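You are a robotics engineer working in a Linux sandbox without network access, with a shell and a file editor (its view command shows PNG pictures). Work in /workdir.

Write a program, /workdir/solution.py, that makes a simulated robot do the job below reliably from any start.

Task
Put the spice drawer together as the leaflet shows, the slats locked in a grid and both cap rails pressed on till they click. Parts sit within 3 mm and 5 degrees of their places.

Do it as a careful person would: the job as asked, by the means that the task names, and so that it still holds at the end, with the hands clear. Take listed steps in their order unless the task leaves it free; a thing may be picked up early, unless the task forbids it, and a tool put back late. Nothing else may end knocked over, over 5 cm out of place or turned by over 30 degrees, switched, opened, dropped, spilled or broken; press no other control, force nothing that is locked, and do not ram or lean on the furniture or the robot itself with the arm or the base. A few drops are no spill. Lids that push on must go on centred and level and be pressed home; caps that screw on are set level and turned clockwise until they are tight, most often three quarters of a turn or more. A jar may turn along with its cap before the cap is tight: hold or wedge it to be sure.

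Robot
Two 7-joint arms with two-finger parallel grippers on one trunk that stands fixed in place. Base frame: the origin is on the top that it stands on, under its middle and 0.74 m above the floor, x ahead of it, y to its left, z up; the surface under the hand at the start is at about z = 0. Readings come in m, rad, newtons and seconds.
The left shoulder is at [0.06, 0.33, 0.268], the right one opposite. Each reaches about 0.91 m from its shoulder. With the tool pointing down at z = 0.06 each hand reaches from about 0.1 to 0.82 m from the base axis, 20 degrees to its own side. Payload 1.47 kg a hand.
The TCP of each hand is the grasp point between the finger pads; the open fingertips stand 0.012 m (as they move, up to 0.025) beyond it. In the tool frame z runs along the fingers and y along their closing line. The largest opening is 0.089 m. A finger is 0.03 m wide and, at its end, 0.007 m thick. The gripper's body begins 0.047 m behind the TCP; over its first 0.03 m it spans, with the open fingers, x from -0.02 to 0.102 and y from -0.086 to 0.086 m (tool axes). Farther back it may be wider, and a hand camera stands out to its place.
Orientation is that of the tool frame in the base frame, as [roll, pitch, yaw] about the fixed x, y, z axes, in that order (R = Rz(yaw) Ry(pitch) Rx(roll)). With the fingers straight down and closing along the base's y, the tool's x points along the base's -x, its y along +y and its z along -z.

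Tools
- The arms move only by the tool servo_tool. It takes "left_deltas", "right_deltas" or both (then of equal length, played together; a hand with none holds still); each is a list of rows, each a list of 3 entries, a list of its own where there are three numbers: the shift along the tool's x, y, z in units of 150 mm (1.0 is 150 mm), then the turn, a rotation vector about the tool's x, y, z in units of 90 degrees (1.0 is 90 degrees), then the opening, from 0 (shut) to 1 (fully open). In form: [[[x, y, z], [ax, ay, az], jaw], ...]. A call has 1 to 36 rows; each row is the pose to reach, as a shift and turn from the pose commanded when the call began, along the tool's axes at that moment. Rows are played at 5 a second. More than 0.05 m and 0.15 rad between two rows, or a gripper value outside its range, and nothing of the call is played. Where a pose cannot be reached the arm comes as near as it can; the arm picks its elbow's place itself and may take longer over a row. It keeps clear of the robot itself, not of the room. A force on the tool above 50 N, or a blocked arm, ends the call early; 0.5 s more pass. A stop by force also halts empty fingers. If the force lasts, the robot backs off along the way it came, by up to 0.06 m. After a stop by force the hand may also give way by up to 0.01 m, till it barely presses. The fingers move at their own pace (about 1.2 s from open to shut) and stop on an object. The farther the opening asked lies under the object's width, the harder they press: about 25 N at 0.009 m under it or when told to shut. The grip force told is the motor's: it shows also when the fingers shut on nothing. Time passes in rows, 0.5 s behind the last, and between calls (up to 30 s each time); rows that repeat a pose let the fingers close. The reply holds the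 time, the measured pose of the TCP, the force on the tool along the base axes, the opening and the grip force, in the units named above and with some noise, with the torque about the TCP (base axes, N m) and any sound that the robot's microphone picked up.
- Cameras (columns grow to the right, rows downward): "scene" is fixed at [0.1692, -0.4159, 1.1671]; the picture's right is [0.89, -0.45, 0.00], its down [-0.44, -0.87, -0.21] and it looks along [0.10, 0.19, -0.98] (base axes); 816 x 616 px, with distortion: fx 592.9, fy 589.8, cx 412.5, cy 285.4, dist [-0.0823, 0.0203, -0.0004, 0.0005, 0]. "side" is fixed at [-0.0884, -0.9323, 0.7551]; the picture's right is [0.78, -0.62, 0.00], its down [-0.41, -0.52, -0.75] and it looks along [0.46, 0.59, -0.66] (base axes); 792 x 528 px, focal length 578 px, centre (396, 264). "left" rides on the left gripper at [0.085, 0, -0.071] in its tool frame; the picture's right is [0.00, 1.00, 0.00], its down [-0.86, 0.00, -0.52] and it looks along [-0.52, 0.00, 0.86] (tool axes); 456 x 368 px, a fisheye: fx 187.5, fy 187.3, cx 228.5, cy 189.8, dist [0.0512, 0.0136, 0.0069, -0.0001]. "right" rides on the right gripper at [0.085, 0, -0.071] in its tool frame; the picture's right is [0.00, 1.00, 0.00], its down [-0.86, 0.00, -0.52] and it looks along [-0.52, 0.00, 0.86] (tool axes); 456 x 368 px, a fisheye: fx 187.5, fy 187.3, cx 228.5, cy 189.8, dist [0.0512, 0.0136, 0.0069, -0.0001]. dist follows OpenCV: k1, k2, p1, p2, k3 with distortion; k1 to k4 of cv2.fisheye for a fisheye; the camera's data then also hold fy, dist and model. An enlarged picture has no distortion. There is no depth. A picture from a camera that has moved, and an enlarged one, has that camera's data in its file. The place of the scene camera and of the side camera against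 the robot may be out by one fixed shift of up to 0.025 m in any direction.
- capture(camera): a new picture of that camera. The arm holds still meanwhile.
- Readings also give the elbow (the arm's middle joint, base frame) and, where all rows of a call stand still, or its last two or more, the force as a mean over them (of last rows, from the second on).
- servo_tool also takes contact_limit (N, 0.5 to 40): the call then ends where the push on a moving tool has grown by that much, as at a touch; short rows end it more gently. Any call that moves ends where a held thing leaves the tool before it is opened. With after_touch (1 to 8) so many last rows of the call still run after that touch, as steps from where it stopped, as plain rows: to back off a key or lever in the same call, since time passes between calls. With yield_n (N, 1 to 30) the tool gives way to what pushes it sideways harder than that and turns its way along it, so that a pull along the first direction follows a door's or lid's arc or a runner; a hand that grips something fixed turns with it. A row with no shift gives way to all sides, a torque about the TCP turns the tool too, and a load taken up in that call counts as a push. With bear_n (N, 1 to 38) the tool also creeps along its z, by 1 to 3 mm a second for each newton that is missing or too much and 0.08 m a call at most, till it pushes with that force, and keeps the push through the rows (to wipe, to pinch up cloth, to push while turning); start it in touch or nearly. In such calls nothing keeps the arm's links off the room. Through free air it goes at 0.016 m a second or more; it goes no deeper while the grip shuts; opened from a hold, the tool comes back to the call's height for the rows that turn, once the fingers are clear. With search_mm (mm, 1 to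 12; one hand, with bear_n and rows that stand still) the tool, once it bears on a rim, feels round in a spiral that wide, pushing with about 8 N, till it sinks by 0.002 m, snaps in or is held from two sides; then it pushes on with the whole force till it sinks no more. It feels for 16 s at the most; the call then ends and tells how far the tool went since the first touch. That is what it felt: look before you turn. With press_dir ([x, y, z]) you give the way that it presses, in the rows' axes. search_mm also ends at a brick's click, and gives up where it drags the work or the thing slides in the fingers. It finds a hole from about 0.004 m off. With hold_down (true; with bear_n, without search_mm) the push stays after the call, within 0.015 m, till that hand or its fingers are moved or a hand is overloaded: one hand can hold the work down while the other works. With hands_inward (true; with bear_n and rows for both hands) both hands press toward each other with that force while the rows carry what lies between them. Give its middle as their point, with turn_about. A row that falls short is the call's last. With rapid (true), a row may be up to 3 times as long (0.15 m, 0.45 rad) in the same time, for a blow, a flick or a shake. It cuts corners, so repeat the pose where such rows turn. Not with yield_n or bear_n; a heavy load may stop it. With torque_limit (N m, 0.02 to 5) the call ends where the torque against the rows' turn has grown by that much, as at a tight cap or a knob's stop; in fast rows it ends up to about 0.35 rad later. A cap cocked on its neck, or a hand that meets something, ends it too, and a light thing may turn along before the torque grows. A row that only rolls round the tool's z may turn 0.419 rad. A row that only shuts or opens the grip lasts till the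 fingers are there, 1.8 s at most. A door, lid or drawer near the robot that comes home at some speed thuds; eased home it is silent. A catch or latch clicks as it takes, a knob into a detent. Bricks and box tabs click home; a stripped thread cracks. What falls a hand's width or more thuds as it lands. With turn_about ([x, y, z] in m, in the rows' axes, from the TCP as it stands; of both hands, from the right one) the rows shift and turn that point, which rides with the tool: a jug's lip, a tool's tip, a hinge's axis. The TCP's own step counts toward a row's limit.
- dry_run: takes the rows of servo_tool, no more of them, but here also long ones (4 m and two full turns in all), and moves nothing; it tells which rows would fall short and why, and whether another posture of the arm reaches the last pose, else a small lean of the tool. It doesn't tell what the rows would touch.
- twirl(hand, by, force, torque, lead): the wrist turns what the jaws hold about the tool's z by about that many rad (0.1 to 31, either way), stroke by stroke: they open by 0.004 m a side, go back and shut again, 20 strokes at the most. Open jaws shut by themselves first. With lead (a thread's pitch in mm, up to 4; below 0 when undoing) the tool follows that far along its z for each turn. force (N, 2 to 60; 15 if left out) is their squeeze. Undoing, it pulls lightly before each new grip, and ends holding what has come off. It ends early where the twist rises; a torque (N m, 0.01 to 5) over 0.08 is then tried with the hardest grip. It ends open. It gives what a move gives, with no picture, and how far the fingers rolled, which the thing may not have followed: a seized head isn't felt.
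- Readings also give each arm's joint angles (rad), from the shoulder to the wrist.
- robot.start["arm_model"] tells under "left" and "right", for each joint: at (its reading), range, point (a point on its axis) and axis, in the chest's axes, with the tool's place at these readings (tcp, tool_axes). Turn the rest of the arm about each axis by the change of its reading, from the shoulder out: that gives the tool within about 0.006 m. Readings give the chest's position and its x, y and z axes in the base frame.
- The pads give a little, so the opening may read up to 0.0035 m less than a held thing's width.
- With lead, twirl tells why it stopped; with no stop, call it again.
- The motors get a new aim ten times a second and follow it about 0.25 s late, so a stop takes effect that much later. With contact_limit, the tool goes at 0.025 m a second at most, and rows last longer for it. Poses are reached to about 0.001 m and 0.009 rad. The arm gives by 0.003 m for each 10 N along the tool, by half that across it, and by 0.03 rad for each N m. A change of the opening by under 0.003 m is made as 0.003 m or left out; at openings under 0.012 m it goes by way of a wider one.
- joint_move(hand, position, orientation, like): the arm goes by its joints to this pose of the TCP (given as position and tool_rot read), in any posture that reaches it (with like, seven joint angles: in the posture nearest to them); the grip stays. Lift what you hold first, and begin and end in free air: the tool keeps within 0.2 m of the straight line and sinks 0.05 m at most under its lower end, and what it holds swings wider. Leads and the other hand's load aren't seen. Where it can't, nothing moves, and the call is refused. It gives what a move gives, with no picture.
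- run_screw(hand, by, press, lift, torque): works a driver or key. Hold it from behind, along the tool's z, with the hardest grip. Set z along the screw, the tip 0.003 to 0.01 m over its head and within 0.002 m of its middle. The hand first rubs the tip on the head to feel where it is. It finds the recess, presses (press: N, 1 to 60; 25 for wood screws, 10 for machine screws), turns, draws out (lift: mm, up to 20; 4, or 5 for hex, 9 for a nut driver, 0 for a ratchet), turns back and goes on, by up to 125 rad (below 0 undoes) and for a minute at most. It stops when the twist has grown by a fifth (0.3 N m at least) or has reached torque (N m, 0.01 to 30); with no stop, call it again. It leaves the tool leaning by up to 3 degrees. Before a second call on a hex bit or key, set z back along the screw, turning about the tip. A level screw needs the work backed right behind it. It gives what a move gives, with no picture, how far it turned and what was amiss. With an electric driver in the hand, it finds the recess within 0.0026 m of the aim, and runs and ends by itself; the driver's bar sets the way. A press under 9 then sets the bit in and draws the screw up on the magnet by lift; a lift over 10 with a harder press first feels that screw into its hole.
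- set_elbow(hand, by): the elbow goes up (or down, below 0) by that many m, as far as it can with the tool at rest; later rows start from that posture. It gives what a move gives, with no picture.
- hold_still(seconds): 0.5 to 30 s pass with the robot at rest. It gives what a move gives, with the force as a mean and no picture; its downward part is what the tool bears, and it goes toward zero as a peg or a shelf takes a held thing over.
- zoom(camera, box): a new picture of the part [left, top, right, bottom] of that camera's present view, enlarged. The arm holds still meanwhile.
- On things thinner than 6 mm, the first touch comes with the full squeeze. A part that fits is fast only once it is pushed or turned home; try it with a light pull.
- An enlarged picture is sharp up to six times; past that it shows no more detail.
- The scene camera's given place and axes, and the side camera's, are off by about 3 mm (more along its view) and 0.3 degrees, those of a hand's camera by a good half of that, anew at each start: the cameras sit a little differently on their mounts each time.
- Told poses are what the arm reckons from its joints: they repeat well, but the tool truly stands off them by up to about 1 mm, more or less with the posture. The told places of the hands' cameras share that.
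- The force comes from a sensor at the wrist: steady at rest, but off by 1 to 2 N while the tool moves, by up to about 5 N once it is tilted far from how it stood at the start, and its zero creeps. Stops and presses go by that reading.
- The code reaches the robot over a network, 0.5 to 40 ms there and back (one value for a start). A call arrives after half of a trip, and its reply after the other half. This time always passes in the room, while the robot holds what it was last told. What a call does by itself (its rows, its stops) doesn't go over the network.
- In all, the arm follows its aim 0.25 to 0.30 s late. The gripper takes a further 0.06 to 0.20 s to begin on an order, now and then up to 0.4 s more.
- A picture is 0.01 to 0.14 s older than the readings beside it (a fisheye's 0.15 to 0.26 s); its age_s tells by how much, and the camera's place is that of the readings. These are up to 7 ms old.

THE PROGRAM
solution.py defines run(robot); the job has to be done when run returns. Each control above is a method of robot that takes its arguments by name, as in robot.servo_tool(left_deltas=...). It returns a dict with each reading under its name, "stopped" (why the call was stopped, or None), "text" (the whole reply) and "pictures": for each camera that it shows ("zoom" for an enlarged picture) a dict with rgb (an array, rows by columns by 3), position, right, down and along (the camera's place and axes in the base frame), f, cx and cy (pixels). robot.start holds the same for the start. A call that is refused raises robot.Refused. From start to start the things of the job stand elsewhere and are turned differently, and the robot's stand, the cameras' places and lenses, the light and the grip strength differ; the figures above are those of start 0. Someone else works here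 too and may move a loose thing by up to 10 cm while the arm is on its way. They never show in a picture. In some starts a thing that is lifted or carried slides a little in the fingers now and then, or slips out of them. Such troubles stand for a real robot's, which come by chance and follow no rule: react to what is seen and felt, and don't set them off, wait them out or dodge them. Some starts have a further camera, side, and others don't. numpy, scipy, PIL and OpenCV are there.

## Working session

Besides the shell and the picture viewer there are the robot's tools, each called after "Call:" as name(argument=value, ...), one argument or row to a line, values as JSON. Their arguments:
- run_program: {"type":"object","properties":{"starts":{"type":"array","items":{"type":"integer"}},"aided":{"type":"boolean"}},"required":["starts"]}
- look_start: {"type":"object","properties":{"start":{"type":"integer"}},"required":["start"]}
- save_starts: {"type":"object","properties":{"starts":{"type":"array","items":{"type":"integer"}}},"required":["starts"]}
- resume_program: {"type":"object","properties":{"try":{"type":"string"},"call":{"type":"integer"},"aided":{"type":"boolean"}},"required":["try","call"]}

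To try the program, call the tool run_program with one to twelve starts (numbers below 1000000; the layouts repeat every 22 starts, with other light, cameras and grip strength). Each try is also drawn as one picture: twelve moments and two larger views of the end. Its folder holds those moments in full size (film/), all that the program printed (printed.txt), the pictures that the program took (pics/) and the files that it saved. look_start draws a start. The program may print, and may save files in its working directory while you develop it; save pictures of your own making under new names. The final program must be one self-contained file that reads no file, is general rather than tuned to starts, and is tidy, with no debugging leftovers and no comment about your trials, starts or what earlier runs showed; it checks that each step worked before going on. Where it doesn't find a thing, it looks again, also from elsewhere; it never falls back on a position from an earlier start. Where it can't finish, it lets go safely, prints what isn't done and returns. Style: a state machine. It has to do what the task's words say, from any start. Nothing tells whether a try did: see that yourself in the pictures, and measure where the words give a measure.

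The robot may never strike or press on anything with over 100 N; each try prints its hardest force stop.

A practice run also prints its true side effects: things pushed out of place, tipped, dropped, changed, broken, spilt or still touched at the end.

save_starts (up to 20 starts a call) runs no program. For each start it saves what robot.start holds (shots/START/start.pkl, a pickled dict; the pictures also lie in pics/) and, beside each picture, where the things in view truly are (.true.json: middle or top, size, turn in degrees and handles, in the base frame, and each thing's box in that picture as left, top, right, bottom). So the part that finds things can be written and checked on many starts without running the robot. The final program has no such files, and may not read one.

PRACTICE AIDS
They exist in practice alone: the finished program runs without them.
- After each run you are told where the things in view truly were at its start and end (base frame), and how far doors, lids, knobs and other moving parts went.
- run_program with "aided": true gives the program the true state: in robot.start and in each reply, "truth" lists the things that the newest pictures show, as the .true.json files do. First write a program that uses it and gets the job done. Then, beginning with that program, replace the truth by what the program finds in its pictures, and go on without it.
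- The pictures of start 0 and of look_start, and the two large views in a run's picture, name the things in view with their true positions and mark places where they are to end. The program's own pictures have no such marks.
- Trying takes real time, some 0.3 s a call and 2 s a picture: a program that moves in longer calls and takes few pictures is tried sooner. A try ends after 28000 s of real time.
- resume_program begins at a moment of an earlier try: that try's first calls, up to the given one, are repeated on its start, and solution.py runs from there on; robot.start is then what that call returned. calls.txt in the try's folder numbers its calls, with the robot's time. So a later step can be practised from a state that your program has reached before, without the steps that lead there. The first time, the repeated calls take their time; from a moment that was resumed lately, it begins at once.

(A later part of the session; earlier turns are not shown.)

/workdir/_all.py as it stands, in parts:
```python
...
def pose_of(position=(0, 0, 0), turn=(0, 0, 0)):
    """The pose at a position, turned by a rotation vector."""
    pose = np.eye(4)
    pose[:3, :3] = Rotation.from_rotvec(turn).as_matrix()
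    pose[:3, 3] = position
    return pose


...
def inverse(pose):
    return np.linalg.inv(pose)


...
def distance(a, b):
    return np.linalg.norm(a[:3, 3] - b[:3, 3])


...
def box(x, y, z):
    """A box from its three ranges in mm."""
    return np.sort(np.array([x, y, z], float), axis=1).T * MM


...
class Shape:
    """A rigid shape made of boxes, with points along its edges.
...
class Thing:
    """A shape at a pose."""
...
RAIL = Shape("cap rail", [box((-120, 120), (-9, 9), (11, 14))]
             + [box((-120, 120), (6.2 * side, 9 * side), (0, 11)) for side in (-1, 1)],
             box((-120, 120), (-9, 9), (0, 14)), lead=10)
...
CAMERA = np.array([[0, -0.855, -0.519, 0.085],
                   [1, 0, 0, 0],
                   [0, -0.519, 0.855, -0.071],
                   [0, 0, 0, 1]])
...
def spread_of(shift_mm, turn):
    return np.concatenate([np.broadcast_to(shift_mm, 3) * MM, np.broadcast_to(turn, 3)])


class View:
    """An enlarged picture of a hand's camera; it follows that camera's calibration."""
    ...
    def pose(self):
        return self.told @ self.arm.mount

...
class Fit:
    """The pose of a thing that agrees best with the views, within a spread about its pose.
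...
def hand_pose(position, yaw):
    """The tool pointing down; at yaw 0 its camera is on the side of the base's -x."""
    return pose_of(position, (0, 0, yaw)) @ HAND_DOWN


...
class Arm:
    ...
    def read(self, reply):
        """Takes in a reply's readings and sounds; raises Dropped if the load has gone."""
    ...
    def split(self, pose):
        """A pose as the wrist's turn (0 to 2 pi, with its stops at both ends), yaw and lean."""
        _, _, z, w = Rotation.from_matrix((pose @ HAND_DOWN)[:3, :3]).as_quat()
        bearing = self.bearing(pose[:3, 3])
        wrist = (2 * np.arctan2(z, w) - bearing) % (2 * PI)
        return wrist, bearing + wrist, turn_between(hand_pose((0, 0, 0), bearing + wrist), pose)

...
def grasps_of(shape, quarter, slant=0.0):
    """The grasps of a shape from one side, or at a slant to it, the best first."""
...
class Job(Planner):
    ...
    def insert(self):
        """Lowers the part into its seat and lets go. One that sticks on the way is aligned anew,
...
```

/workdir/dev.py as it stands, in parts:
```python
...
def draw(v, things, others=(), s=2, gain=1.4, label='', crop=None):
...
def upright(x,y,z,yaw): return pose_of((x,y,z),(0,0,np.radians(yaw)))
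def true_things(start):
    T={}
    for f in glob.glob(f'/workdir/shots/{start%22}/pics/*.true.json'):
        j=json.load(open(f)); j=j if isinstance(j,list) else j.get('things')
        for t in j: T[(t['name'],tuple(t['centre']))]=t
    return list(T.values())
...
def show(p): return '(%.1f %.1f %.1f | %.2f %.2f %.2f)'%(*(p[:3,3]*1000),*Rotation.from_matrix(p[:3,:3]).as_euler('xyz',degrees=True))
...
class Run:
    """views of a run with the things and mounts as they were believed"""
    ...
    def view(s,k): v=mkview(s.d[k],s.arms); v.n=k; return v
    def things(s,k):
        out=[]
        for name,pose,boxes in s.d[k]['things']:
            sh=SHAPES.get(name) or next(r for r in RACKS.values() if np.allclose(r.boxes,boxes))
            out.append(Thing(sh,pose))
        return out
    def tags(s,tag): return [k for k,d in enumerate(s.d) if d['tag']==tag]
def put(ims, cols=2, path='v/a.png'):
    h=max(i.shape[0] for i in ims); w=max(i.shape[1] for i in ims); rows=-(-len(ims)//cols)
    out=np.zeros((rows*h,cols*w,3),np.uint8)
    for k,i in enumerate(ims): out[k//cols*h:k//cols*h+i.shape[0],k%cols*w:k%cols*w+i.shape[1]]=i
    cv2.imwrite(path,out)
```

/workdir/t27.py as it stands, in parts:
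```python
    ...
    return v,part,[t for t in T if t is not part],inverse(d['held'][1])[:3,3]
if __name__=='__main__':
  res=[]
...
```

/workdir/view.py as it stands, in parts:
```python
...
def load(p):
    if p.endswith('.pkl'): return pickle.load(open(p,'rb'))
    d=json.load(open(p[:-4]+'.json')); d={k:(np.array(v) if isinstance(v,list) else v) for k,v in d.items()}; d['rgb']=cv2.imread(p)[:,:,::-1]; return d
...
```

View /workdir/v/a.png

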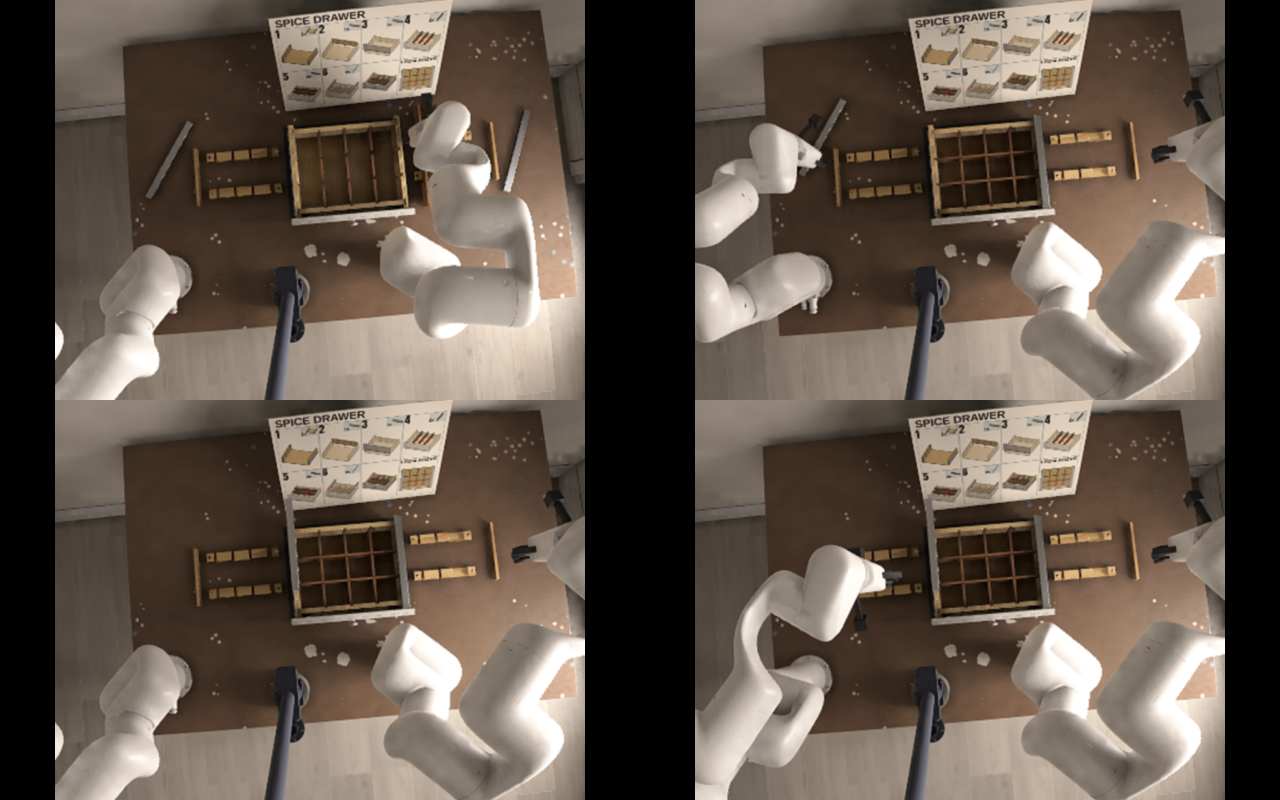

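View /workdir/v/b.png

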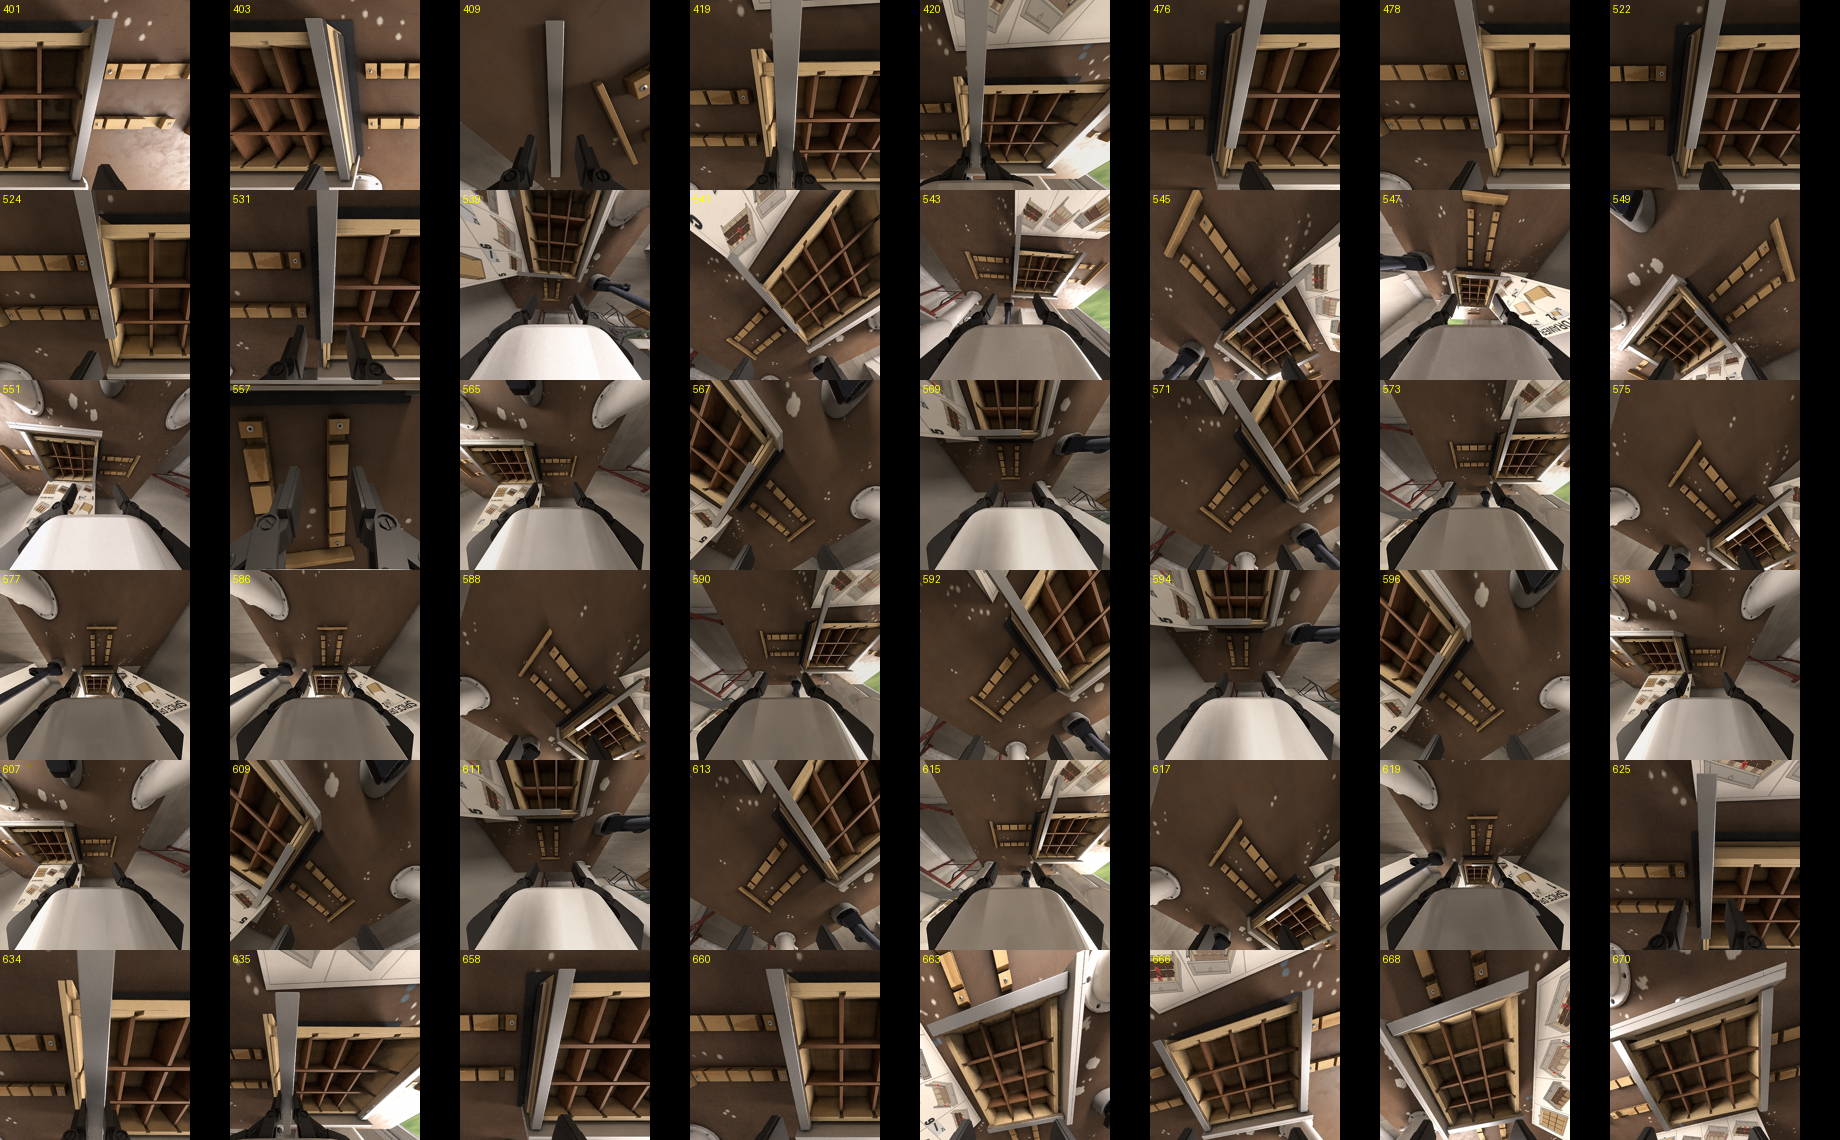

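```bash
cd /workdir && python - <<'E'
import glob,re,collections,numpy as np
d=collections.defaultdict(list)
for run in sorted(glob.glob('runs/0[34][0-9]_*')):
    try: L=open(run+'/log.txt').read().splitlines()
    except: continue
    heads=[i for i,l in enumerate(L) if re.match('[A-Z]',l)]
    for a,b,c in zip(heads,heads[1:],heads[2:]):
        if L[a].startswith('CHOOSE') and L[b].startswith('LOCATE'):
            for l in L[b:c]:
                m=re.match(r'    fit (.*?) v\d+.*sup ([\d.]+) end ([\d.]+)',l)
                if m: d[m.group(1),L[c].split()[0]].append((float(m.group(2)),float(m.group(3)),run))
for k,v in sorted(d.items()):
    w=np.array([x[:2] for x in v]); print(k,len(v),np.percentile(w[:,0],[0,5,25,50,95,100]).round(2),np.percentile(w[:,1],[0,2,5,25,50,95,100]).round(2))
print(sorted(d['cap rail','PICK'],key=lambda r:r[1])[:10])
print(sorted(d['cap rail','SEARCH'],key=lambda r:-r[1])[:10])
E
cat dev.py | head -80; cat runs/053_start55/pics/409_zoom.json
```

```text
('back panel', 'PICK') 40 [0.73 0.77 0.82 0.84 0.9  0.9 ] [0.45 0.46 0.47 0.52 0.56 0.65 0.66]
('cap rail', 'PICK') 46 [0.62 0.79 0.87 0.91 0.95 0.96] [0.36 0.4  0.47 0.5  0.55 0.79 0.87]
('cap rail', 'SEARCH') 3 [0.66 0.66 0.67 0.68 0.74 0.75] [0.01 0.01 0.01 0.03 0.05 0.07 0.07]
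('front', 'PICK') 40 [0.76 0.8  0.82 0.83 0.85 0.86] [0.5  0.52 0.54 0.57 0.59 0.63 0.65]
('long slat', 'LOCATE') 7 [0.54 0.56 0.64 0.75 0.85 0.85] [0.41 0.45 0.51 0.76 0.83 0.91 0.91]
('long slat', 'PICK') 43 [0.71 0.72 0.77 0.79 0.87 0.89] [0.31 0.35 0.41 0.52 0.63 0.82 0.84]
('long slat', 'SEARCH') 3 [0.28 0.32 0.49 0.7  0.74 0.75] [0.26 0.26 0.26 0.26 0.26 0.28 0.28]
('short slat', 'LOCATE') 1 [0.87 0.87 0.87 0.87 0.87 0.87] [0.71 0.71 0.71 0.71 0.71 0.71 0.71]
('short slat', 'PICK') 80 [0.65 0.74 0.8  0.82 0.87 0.92] [0.48 0.54 0.54 0.62 0.66 0.77 0.84]
('short slat', 'SEARCH') 1 [0.25 0.25 0.25 0.25 0.25 0.25] [0.43 0.43 0.43 0.43 0.43 0.43 0.43]
[(0.62, 0.36, 'runs/046_start50'), (0.83, 0.41, 'runs/036_start35'), (0.9, 0.47, 'runs/037_start5'), (0.83, 0.47, 'runs/046_start48'), (0.87, 0.48, 'runs/042_start40'), (0.91, 0.49, 'runs/042_start37'), (0.81, 0.49, 'runs/042_start42'), (0.9, 0.5, 'runs/036_start22'), (0.92, 0.5, 'runs/036_start36'), (0.86, 0.5, 'runs/037_start17')]
[(0.66, 0.07, 'runs/048_start16'), (0.75, 0.05, 'runs/036_start22'), (0.68, 0.01, 'runs/046_start47')]
"""dev harness: loads src/*.py into this module"""
import glob, pickle, sys, time, json, os
exec(compile(''.join(open(f).read() for f in sorted(glob.glob('/workdir/src/*.py'))), '/workdir/_all.py', 'exec'))
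open('/workdir/_all.py','w').write(''.join(open(f).read() for f in sorted(glob.glob('/workdir/src/*.py'))))
from view import tile
np.set_printoptions(precision=4, suppress=True, linewidth=170)
class FakeArm:
    def __init__(s, name): s.name=name; s.mount=np.eye(4)
def mkview(d, arms):
    v=View.__new__(View); v.arm=arms[d['arm']]; v.told=d['told']; v.focal=d['focal']; v.centre=d['centre']; v.rgb=d['rgb']
    v.image=d['rgb'].astype(np.float32); v.size=np.array(v.image.shape[1::-1]); v.gripper=d['gripper']; v.tag=d.get('tag'); return v
def loadviews(path):
    arms={n:FakeArm(n) for n in ('left','right')}
    return [mkview(d,arms) for d in pickle.load(open(path,'rb'))], arms
def draw(v, things, others=(), s=2, gain=1.4, label='', crop=None):
    im=v.image[:,:,::-1]
    im=(255*(im/255.)**(1/gain)).astype(np.uint8)
    im=cv2.resize(im,None,fx=s,fy=s,interpolation=cv2.INTER_CUBIC)
    cols=[(0,255,0),(255,255,0),(0,0,255),(255,0,255),(0,255,255),(255,128,0)]
    for k,t in enumerate(things):
        idx=v.visible(t,[o for o in list(things)+list(others) if o is not t])
        px=(v.project(apply(t.pose,t.shape.points[idx]))[0]+0.5)*s-0.5
        for p in px: cv2.circle(im,(int(p[0]*16),int(p[1]*16)),10,cols[k%6],-1,cv2.LINE_AA,4)
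    cv2.putText(im,label,(2,14),0,0.5,(0,255,0),1)
    if crop is not None: im=im[crop[1]*s:crop[3]*s,crop[0]*s:crop[2]*s]
    return im
def upright(x,y,z,yaw): return pose_of((x,y,z),(0,0,np.radians(yaw)))
def true_things(start):
    T={}
    for f in glob.glob(f'/workdir/shots/{start%22}/pics/*.true.json'):
        j=json.load(open(f)); j=j if isinstance(j,list) else j.get('things')
        for t in j: T[(t['name'],tuple(t['centre']))]=t
    return list(T.values())
def thing_from_truth(t):
    n=t['name']; c=np.array(t['centre']); yaw=t['yaw']
    sh={'drawer frame':FRAME,'drawer back panel':BACK,'spice drawer front':FRONT,'short divider slat':SHORT,'long divider slat':LONG,'cap rail':RAIL}.get(n)
    if sh is None: return None
    return sh,c,yaw
def show(p): return '(%.1f %.1f %.1f | %.2f %.2f %.2f)'%(*(p[:3,3]*1000),*Rotation.from_matrix(p[:3,:3]).as_euler('xyz',degrees=True))
def scene_of(start):
    out=[]
    for t in true_things(start):
        r=thing_from_truth(t)
        if r is None: continue
        sh,c,yaw=r
        if sh in (FRAME,RAIL): yaw+=90
        p=upright(*c,yaw)@pose_of(-sh.middle)
        out.append(Thing(sh,p))
    out+= [Thing(BATTEN,upright(0.33,0.229,0,0)),Thing(BATTEN,upright(0.33,-0.590,0,0))]
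    out+=[Thing(RACKS[t.shape],t.pose) for t in out if t.shape in RACKS and t.pose[2,3]>0.003]
    return out
SHAPES={s.name:s for s in (FRAME,BACK,FRONT,SHORT,LONG,RAIL,BATTEN,LEAFLET)}
class Run:
    """views of a run with the things and mounts as they were believed"""
        s.d=pickle.load(open(path+'/data.pkl','rb')); s.arms={n:FakeArm(n) for n in ('left','right')}
        for d in s.d: s.arms[d['arm']].mount=d['mount']
    def view(s,k): v=mkview(s.d[k],s.arms); v.n=k; return v
    def things(s,k):
        out=[]
        for name,pose,boxes in s.d[k]['things']:
            sh=SHAPES.get(name) or next(r for r in RACKS.values() if np.allclose(r.boxes,boxes))
            out.append(Thing(sh,pose))
        return out
    def tags(s,tag): return [k for k,d in enumerate(s.d) if d['tag']==tag]
def put(ims, cols=2, path='v/a.png'):
    h=max(i.shape[0] for i in ims); w=max(i.shape[1] for i in ims); rows=-(-len(ims)//cols)
    out=np.zeros((rows*h,cols*w,3),np.uint8)
    for k,i in enumerate(ims): out[k//cols*h:k//cols*h+i.shape[0],k%cols*w:k%cols*w+i.shape[1]]=i
    cv2.imwrite(path,out)
{"position": [0.4625, 0.2541, 0.1569], "right": [-0.5494, -0.8355, -0.0028], "down": [-0.7163, 0.4693, 0.5164], "along": [-0.43, 0.2857, -0.8564], "f": 283.0, "cx": 228.8, "cy": 295.0, "age_s": 0.186}
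```

```bash
cd /workdir && cat > t43.py <<'E'
from dev import *
from PIL import Image
class A:
    name='left'; mount=np.eye(4); width=0.042
def pic(run,n,width=0.042):
    j=json.load(open(f'runs/{run}/pics/{n}_zoom.json')); j['rgb']=np.array(Image.open(f'runs/{run}/pics/{n}_zoom.png').convert('RGB'))
    a=A(); a.width=width
    told=np.eye(4); told[:3]=np.transpose([j[k] for k in ("right","down","along","position")])
    a.pose=told@inverse(CAMERA)
    return View(j,a)
if __name__=='__main__':
    v=pic('053_start55',409)
    print(show(v.gripper[0]))
    rail=Thing(RAIL,upright(0.386,0.306,0,57+90))
    f=Fit(rail,[v],[],spread_of((2.5,2.5,0.7),(0.003,0.003,0.015)))
    print(show(f.pose),f.support,f.end_support,f.seen)
    R=Run('runs/046_start50')
    ims=[draw(v,[Thing(RAIL,f.pose)],s=1.5 and 2)]
    for k in R.tags('locate'):
        T=R.things(k); V=R.view(k)
        r=[t for t in T if t.shape is RAIL and distance(t.pose,V.gripper[0])<0.11]
        if r and len(ims)<3: ims.append(draw(V,r[:1],label=str(k)))
    put(ims,3)
E
python t43.py; grep -n -A3 "^LOCATE \[the .* cap rail" runs/046_start50/log.txt | head -30
```

```text
(391.8 300.8 85.7 | -179.84 -0.17 -33.33)
(383.3 306.4 -0.5 | -0.00 -0.01 146.94) 0.8974870391872113 0.5019011725863939 128
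427:LOCATE [the right cap rail] call 654 t=1328 cpu=158
428-    fit cap rail v126-126 (318.1 -662.4 0.4 | -0.01 -0.22 20.07) step [ 2.3  0.5 -0.  -0.  -0.4 -0.2] sup 0.90 end 0.52 n 129 ev 70
429-PICK [the right cap rail] call 660 t=1348 cpu=160
430-    grasp right q 0 along 10 open 42 w 18.0 (10.0 0.0 26.8 | 180.00 0.00 -0.00)
--
452:LOCATE [the right cap rail] call 688 t=1398 cpu=172
453-DISLODGE [the right cap rail] call 688 t=1398 cpu=179
454:LOCATE [the right cap rail] call 691 t=1424 cpu=179
455-    fit cap rail v134-134 (382.8 297.0 0.6 | -0.01 -0.13 -153.55) step [ 0.8  0.8  0.4 -0.  -0.6  1. ] sup 0.90 end 0.81 n 128 ev 70
456-PICK [the right cap rail] call 694 t=1431 cpu=179
457-    grasp left q 0 along -10 open 42 w 18.0 (-10.0 0.0 26.8 | 180.00 0.00 180.00)
--
477:LOCATE [the left cap rail] call 734 t=1491 cpu=180
478-    fit cap rail v139-139 (345.2 -347.2 12.5 | 89.98 0.34 0.75) step [-0.9 -0.1  2.2 -0.3  5.2  0.4] sup 0.62 end 0.36 n 181 ev 49
479-PICK [the left cap rail] call 740 t=1514 cpu=184
480-    grasp right q 3 along 100 open 26 w 12.7 (100.0 25.5 7.0 | 90.00 0.00 0.00)
--
546:LOCATE [the left cap rail] call 799 t=1646 cpu=206
547-    fit cap rail v149-149 (346.3 142.7 26.5 | -0.00 0.04 -55.51) step [ 4.2 -0.5 -0.4  0.  -0.5 -1.3] sup 0.84 end 0.60 n 128 ev 63
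548:LOCATE [the left cap rail] call 802 t=1665 cpu=206
549-    fit cap rail v150-150 (346.6 142.2 26.4 | -0.00 0.01 -55.48) step [ 0.6 -0.  -0.1 -0.  -0.5  0.4] sup 0.86 end 0.58 n 128 ev 65
550-PICK [the left cap rail] call 805 t=1667 cpu=206
551-    grasp left q 0 along -10 open 42 w 18.0 (-10.0 0.0 19.3 | 180.00 0.00 180.00)
--
572:LOCATE [the left cap rail] call 833 t=1711 cpu=217
573-    fit cap rail v158-158 (348.7 127.3 31.6 | 90.00 0.08 115.91) step [-0.2 -0.4 -0.  -0.   3.1 -0. ] sup 0.91 end 0.91 n 146 ev 82
574-PICK [the left cap rail] call 836 t=1728 cpu=217
575-    grasp left q 3 along 70 open 38 w 13.7 (70.0 14.5 7.0 | -90.00 0.00 180.00)
```

View /workdir/v/a.png

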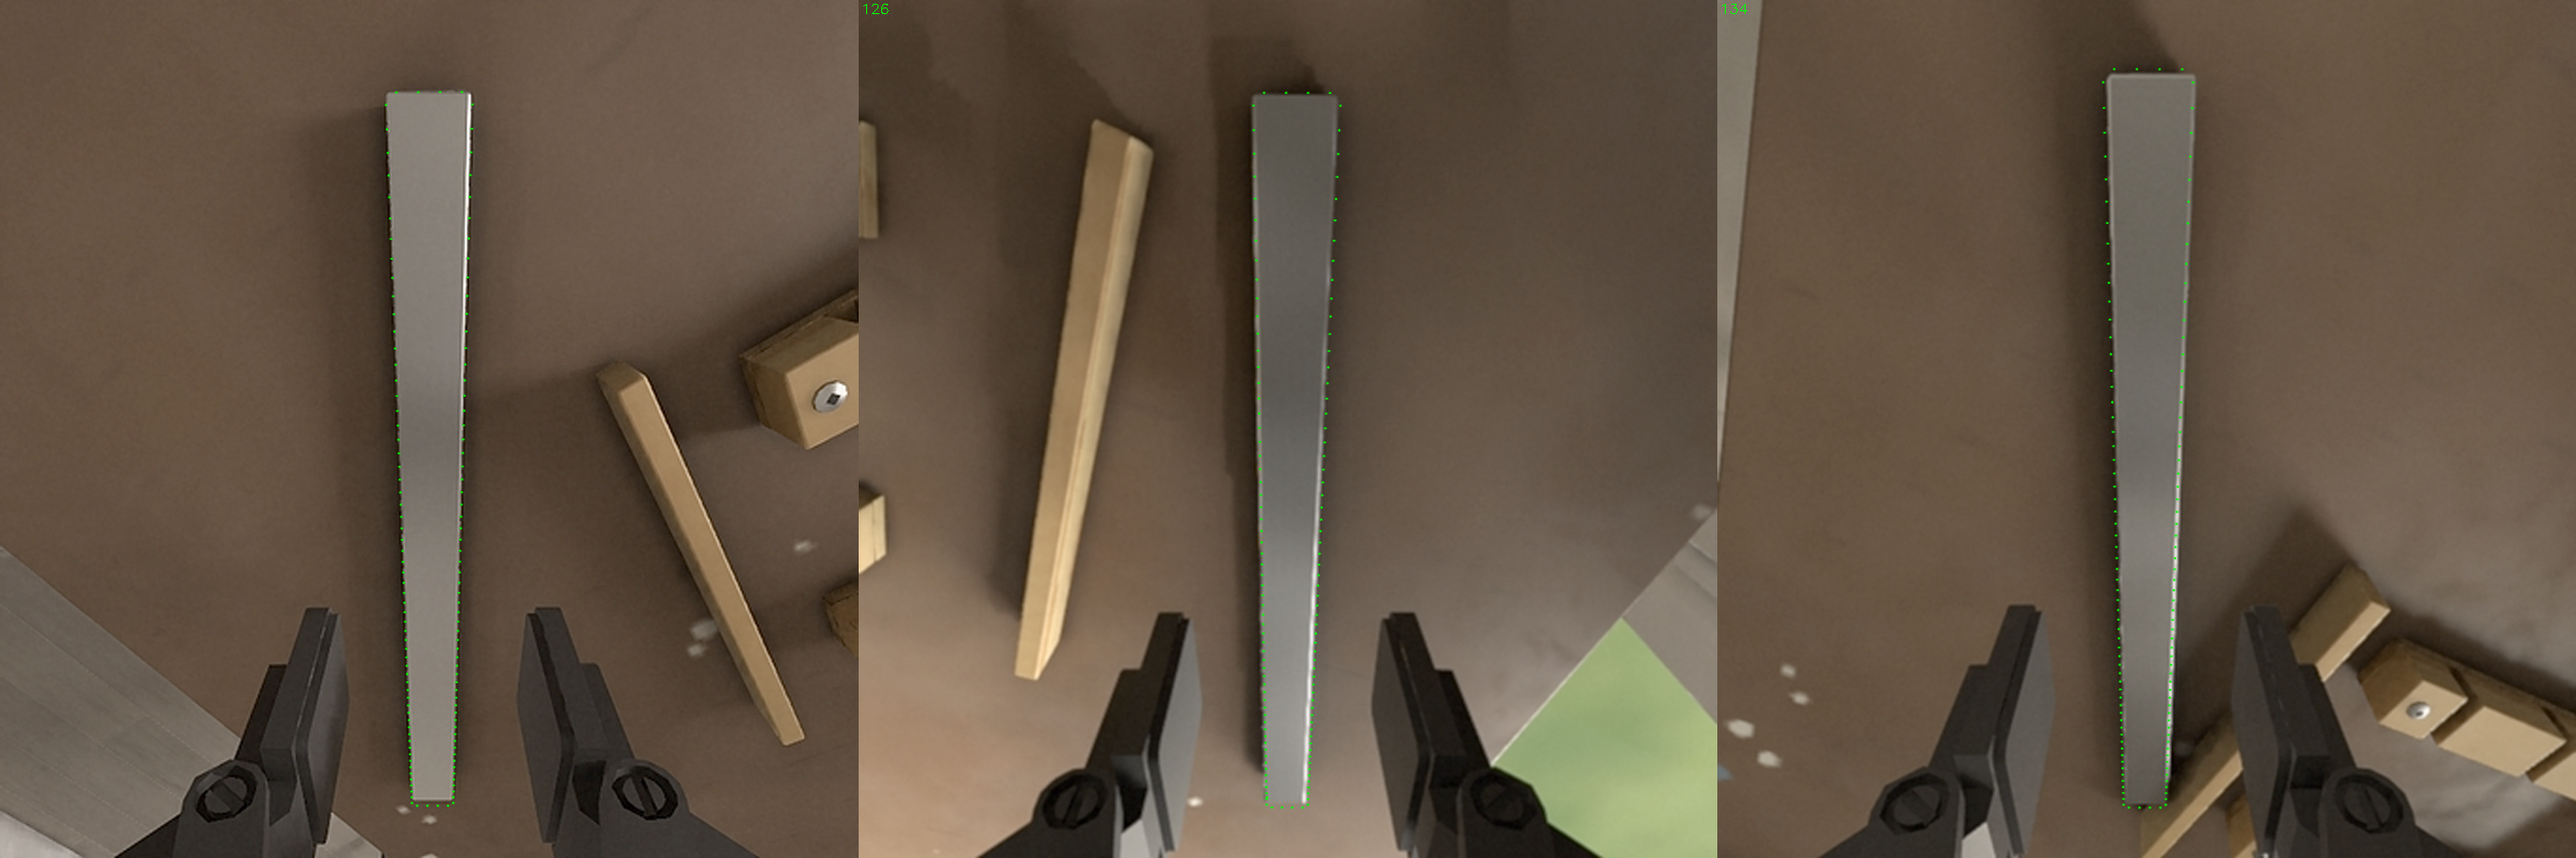

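```bash
cd /workdir && python - <<'E'
import glob,re,collections,numpy as np
d=collections.defaultdict(list)
for run in sorted(glob.glob('runs/0[345][0-9]_*')):
    try: L=open(run+'/log.txt').read().splitlines()
    except: continue
    heads=[i for i,l in enumerate(L) if re.match('[A-Z]',l)]
    for a,b,c in zip(heads,heads[1:],heads[2:]):
        if L[b].startswith('ALIGN'):
            for l in L[b:c]:
                m=re.match(r'    fit (.*?) v(\d+).*sup ([\d.]+) end ([\d.]+)',l)
                if m and m.group(1)!='frame':
                    d[m.group(1)].append((float(m.group(3)),float(m.group(4)),run[5:],b+1,L[a].split()[0],int(m.group(2)))); break
for k,v in sorted(d.items()):
    w=np.array([x[:2] for x in v]); print(k,len(v),np.percentile(w[:,0],[0,5,25,50,95,100]).round(2),np.percentile(w[:,1],[0,2,5,10,25,50,95,100]).round(2))
for r in sorted(d['cap rail'],key=lambda r:r[1])[:16]: print(r)
E
python - <<'E'
import os; os.chdir('/workdir')
import sys; sys.path.insert(0,'.')
from t43 import *
ims=[]
for n in (371,372,419,420,634,635):
    v=pic('053_start55',n,0.018); p=v.gripper[0]@inverse(pose_of((-0.01,0,0.0268))@hand_pose((0,0,0),0)@pose_of(turn=(0,0,0)))
    g=grasps_of(RAIL,0)[0]; p=v.gripper[0]@inverse(g.pose)
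    ims.append(draw(v,[Thing(RAIL,p)],s=1,label=str(n)))
put(ims,6)
E
```

```text
back panel 55 [0.43 0.48 0.66 0.71 0.77 0.78] [0.16 0.22 0.26 0.4  0.44 0.49 0.57 0.61]
cap rail 87 [0.61 0.7  0.79 0.83 0.93 0.95] [0.   0.01 0.02 0.04 0.83 0.96 0.99 0.99]
front 57 [0.44 0.53 0.6  0.65 0.71 0.73] [0.23 0.26 0.28 0.33 0.39 0.43 0.56 0.63]
long slat 64 [0.6  0.68 0.74 0.78 0.88 0.92] [0.01 0.04 0.18 0.38 0.45 0.48 0.49 0.64]
short slat 84 [0.51 0.67 0.73 0.76 0.81 0.82] [0.41 0.42 0.45 0.49 0.55 0.62 0.72 0.76]
(0.68, 0.0, '037_start3', 1135, 'INSERT', 246)
(0.74, 0.0, '042_start43', 383, 'PICK', 75)
(0.8, 0.02, '036_start25', 232, 'PICK', 58)
(0.88, 0.02, '036_start36', 326, 'PICK', 58)
(0.7, 0.02, '046_start45', 834, 'HAND_OVER', 162)
(0.83, 0.03, '036_start35', 235, 'PICK', 58)
(0.7, 0.03, '042_start38', 511, 'PICK', 124)
(0.83, 0.03, '052_start13', 410, 'HAND_OVER', 55)
(0.85, 0.04, '046_start45', 679, 'PICK', 137)
(0.78, 0.04, '048_start14', 726, 'PICK', 146)
(0.81, 0.09, '048_start18', 689, 'PICK', 188)
(0.79, 0.15, '048_start15', 1035, 'PICK', 294)
(0.88, 0.19, '036_start22', 380, 'PICK', 69)
(0.91, 0.21, '050_start18', 57, 'PICK', 8)
(0.78, 0.23, '042_start40', 302, 'PICK', 71)
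(0.76, 0.25, '042_start42', 266, 'PICK', 63)
```

View /workdir/v/a.png

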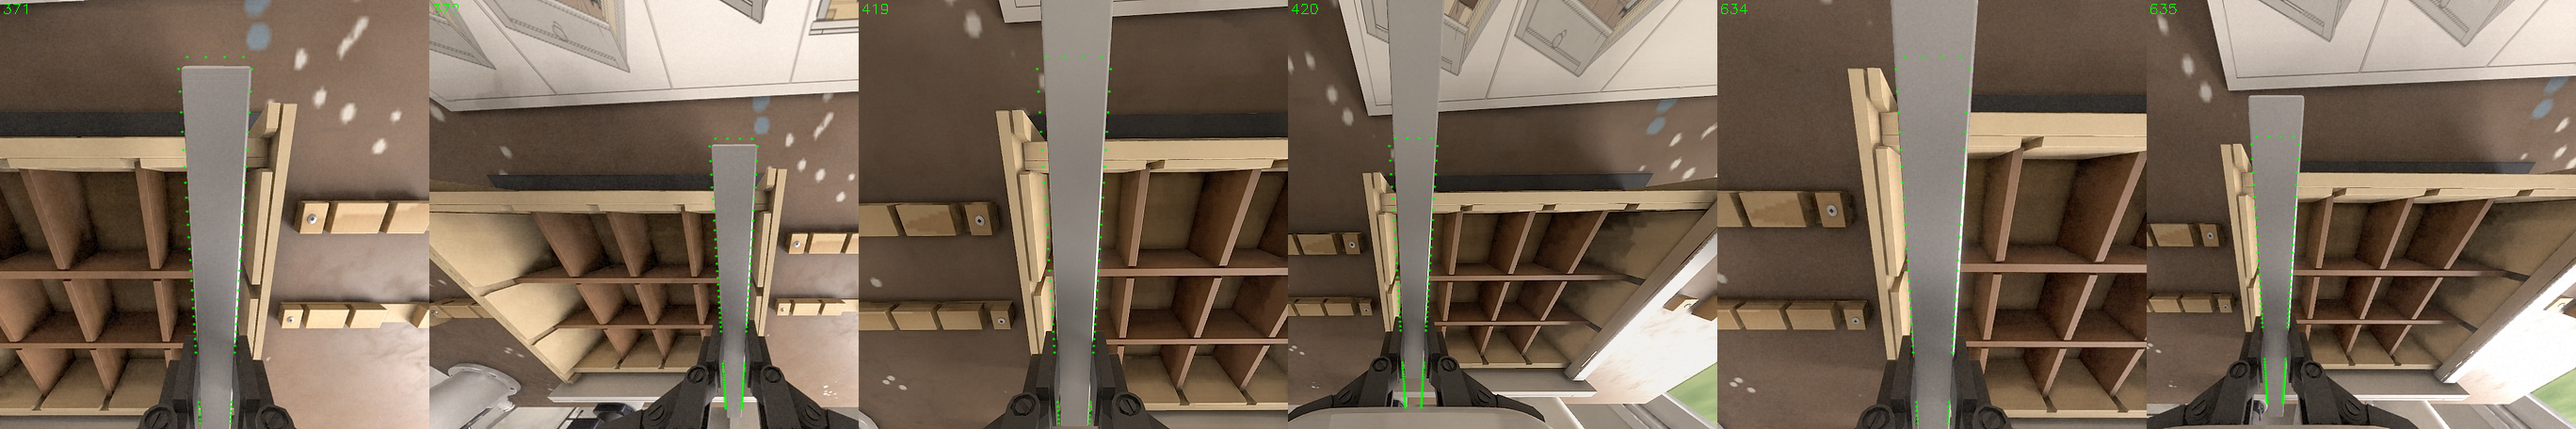

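```bash
cd /workdir && python - <<'E'
import sys; sys.path.insert(0,'.')
from dev import *
ims=[]
for run,k in (('042_start43',75),('036_start25',58),('036_start36',58),('036_start35',58),('042_start38',124),('046_start45',137),('048_start14',146),('036_start22',69),('042_start40',71),('042_start42',63),('050_start18',8),('048_start18',188)):
    R=Run('runs/'+run); v=R.view(k); d=R.d[k]
    rail=Thing(RAIL,v.gripper[0]@d['held'][1])
    im=draw(v,[rail],s=1,label='%s %.0f'%(run,d['held'][1][0,3]*1000))
    ims.append(cv2.resize(im,None,fx=420/im.shape[0],fy=420/im.shape[0]))
put(ims,4)
E
```

```text
(no output)
```

View /workdir/v/a.png

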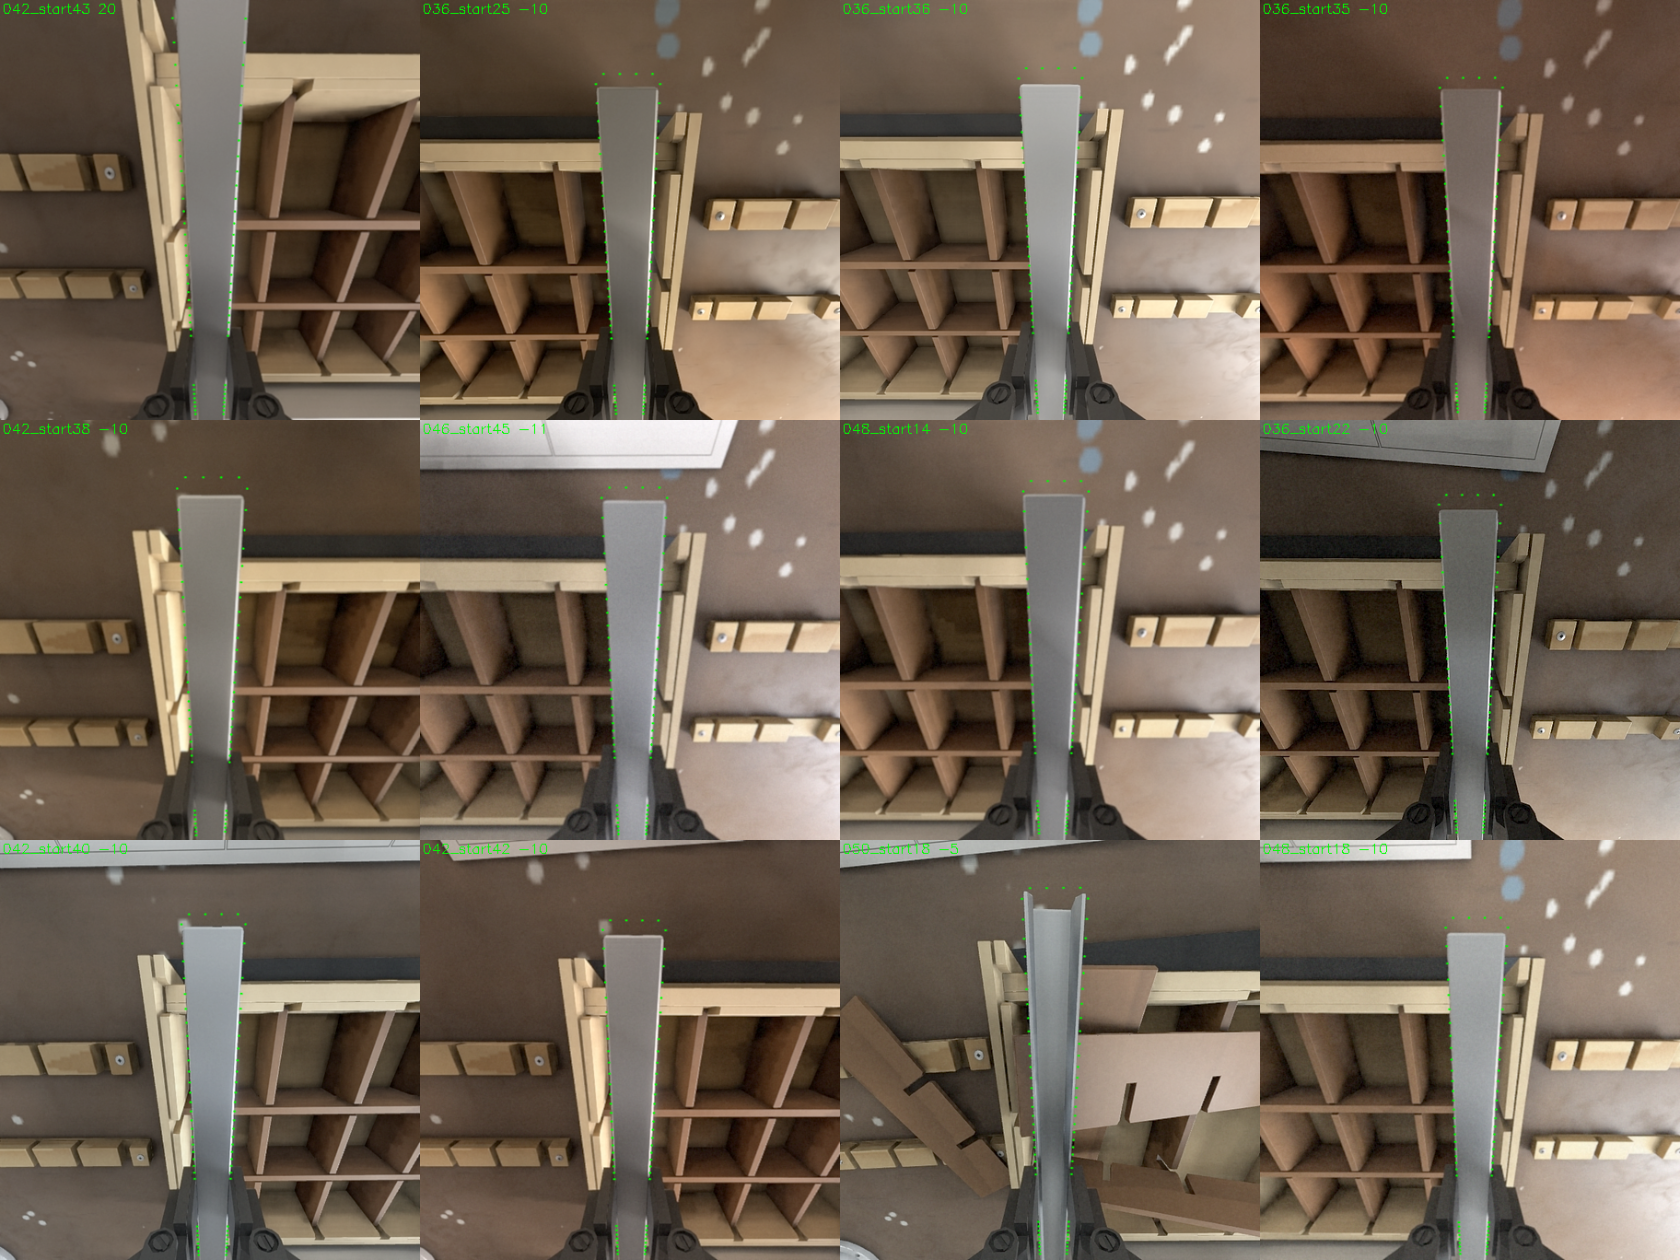

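```bash
cd /workdir && python - <<'E'
import sys; sys.path.insert(0,'.')
from dev import *
for s in (0,5,11):
    for t in true_things(s):
        if s==0 or 'rail' in t['name']: print({k:v for k,v in t.items() if k not in('box',)})
# measure the length from close looks
import re
def variant(h): return Shape("cap rail", [box((-h, h), (-9, 9), (11, 14))]+[box((-h, h), (6.2 * side, 9 * side), (0, 11)) for side in (-1, 1)], box((-h, h), (-9, 9), (0, 14)), lead=10)
V={h:variant(h) for h in (116,117,117.5,118,118.5,119,120)}
res=[]
for run in sorted(glob.glob('runs/042_*')):
    R=Run(run)
    for k in R.tags('locate'):
        T=R.things(k); v=R.view(k)
        r=[t for t in T if t.shape is RAIL and distance(t.pose,v.gripper[0])<0.1 and t.pose[2,2]>0.99]
        if r:
            res.append([Fit(Thing(sh,r[0].pose),[v],[],spread_of((2.5,2.5,0.7),(0.003,0.003,0.015))).end_support for sh in V.values()])
print(list(V)); print(np.round(res,2)); print(np.mean(res,axis=0))
E
```

```text
{'name': 'drawer back panel', 'centre': [0.33, 0.025, 0.04], 'size': [0.272, 0.012, 0.07], 'yaw': -180.0, 'tilt': 0, 'foot_top_z': [0.005, 0.075]}
{'name': 'spice drawer front', 'centre': [0.33, -0.499, 0.055], 'size': [0.31, 0.056, 0.1], 'yaw': 0.0, 'tilt': 0, 'foot_top_z': [0.005, 0.105]}
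{'name': 'short divider slat', 'centre': [0.33, 0.078, 0.032], 'size': [0.203, 0.006, 0.054], 'yaw': 0.0, 'tilt': 0, 'foot_top_z': [0.005, 0.059]}
{'name': 'short divider slat', 'centre': [0.33, 0.126, 0.032], 'size': [0.203, 0.006, 0.054], 'yaw': 0.0, 'tilt': 0, 'foot_top_z': [0.005, 0.059]}
{'name': 'short divider slat', 'centre': [0.33, 0.174, 0.032], 'size': [0.203, 0.006, 0.054], 'yaw': 0.0, 'tilt': 0, 'foot_top_z': [0.005, 0.059]}
{'name': 'long divider slat', 'centre': [0.33, -0.385, 0.032], 'size': [0.272, 0.006, 0.054], 'yaw': 0.0, 'tilt': 0, 'foot_top_z': [0.005, 0.059]}
{'name': 'long divider slat', 'centre': [0.33, -0.433, 0.032], 'size': [0.272, 0.006, 0.054], 'yaw': 0.0, 'tilt': 0, 'foot_top_z': [0.005, 0.059]}
{'name': 'cap rail', 'centre': [0.39, 0.282, 0.007], 'size': [0.018, 0.24, 0.014], 'yaw': -108.0, 'tilt': 0, 'foot_top_z': [0.0, 0.014]}
{'name': 'cap rail', 'centre': [0.36, -0.682, 0.007], 'size': [0.018, 0.24, 0.014], 'yaw': 91.0, 'tilt': 0, 'foot_top_z': [0.0, 0.014]}
{'name': 'drawer leaflet', 'centre': [0.589, -0.135, 0.133], 'size': [0.42, 0.193, 0.265], 'yaw': -93.0, 'tilt': 0, 'foot_top_z': [0.0, 0.265]}
{'name': 'drawer frame', 'centre': [0.315, -0.18, 0.046], 'size': [0.3, 0.24, 0.088], 'yaw': -90.0, 'tilt': 0, 'foot_top_z': [0.002, 0.09]}
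{'name': 'cap rail', 'centre': [0.329, 0.277, 0.007], 'size': [0.018, 0.24, 0.014], 'yaw': 110.0, 'tilt': 0, 'foot_top_z': [0.0, 0.014]}
{'name': 'cap rail', 'centre': [0.31, -0.653, 0.007], 'size': [0.018, 0.24, 0.014], 'yaw': 60.0, 'tilt': 0, 'foot_top_z': [0.0, 0.014]}
{'name': 'cap rail', 'centre': [0.386, 0.306, 0.007], 'size': [0.018, 0.24, 0.014], 'yaw': 57.0, 'tilt': 0, 'foot_top_z': [0.0, 0.014]}
{'name': 'cap rail', 'centre': [0.326, -0.658, 0.007], 'size': [0.018, 0.24, 0.014], 'yaw': -112.0, 'tilt': 0, 'foot_top_z': [0.0, 0.014]}
[116, 117, 117.5, 118, 118.5, 119, 120]
[[0.44 0.44 0.6  0.83 0.92 0.87 0.49]
 [0.49 0.51 0.5  0.93 0.98 0.93 0.59]
 [0.47 0.58 0.86 0.94 0.9  0.72 0.58]
 [0.5  0.81 0.96 0.98 0.87 0.62 0.53]
 [0.48 0.49 0.68 0.93 0.98 0.93 0.58]
 [0.46 0.66 0.89 0.95 0.87 0.6  0.56]
 [0.49 0.84 0.96 0.95 0.79 0.62 0.5 ]
 [0.48 0.51 0.69 0.78 0.75 0.61 0.48]
 [0.49 0.5  0.5  0.85 0.97 0.96 0.62]
 [0.59 0.59 0.59 0.61 0.89 0.97 0.85]
 [0.49 0.51 0.5  0.82 0.96 0.98 0.53]
 [0.51 0.83 0.89 0.84 0.62 0.75 0.49]
 [0.48 0.54 0.82 0.9  0.88 0.71 0.55]
 [0.48 0.84 0.86 0.74 0.58 0.6  0.56]
 [0.57 0.58 0.77 0.95 0.97 0.89 0.59]
 [0.32 0.52 0.69 0.77 0.76 0.65 0.55]
 [0.5  0.51 0.71 0.94 0.98 0.9  0.57]]
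[0.484  0.6019 0.7335 0.8649 0.8633 0.7829 0.5655]
```

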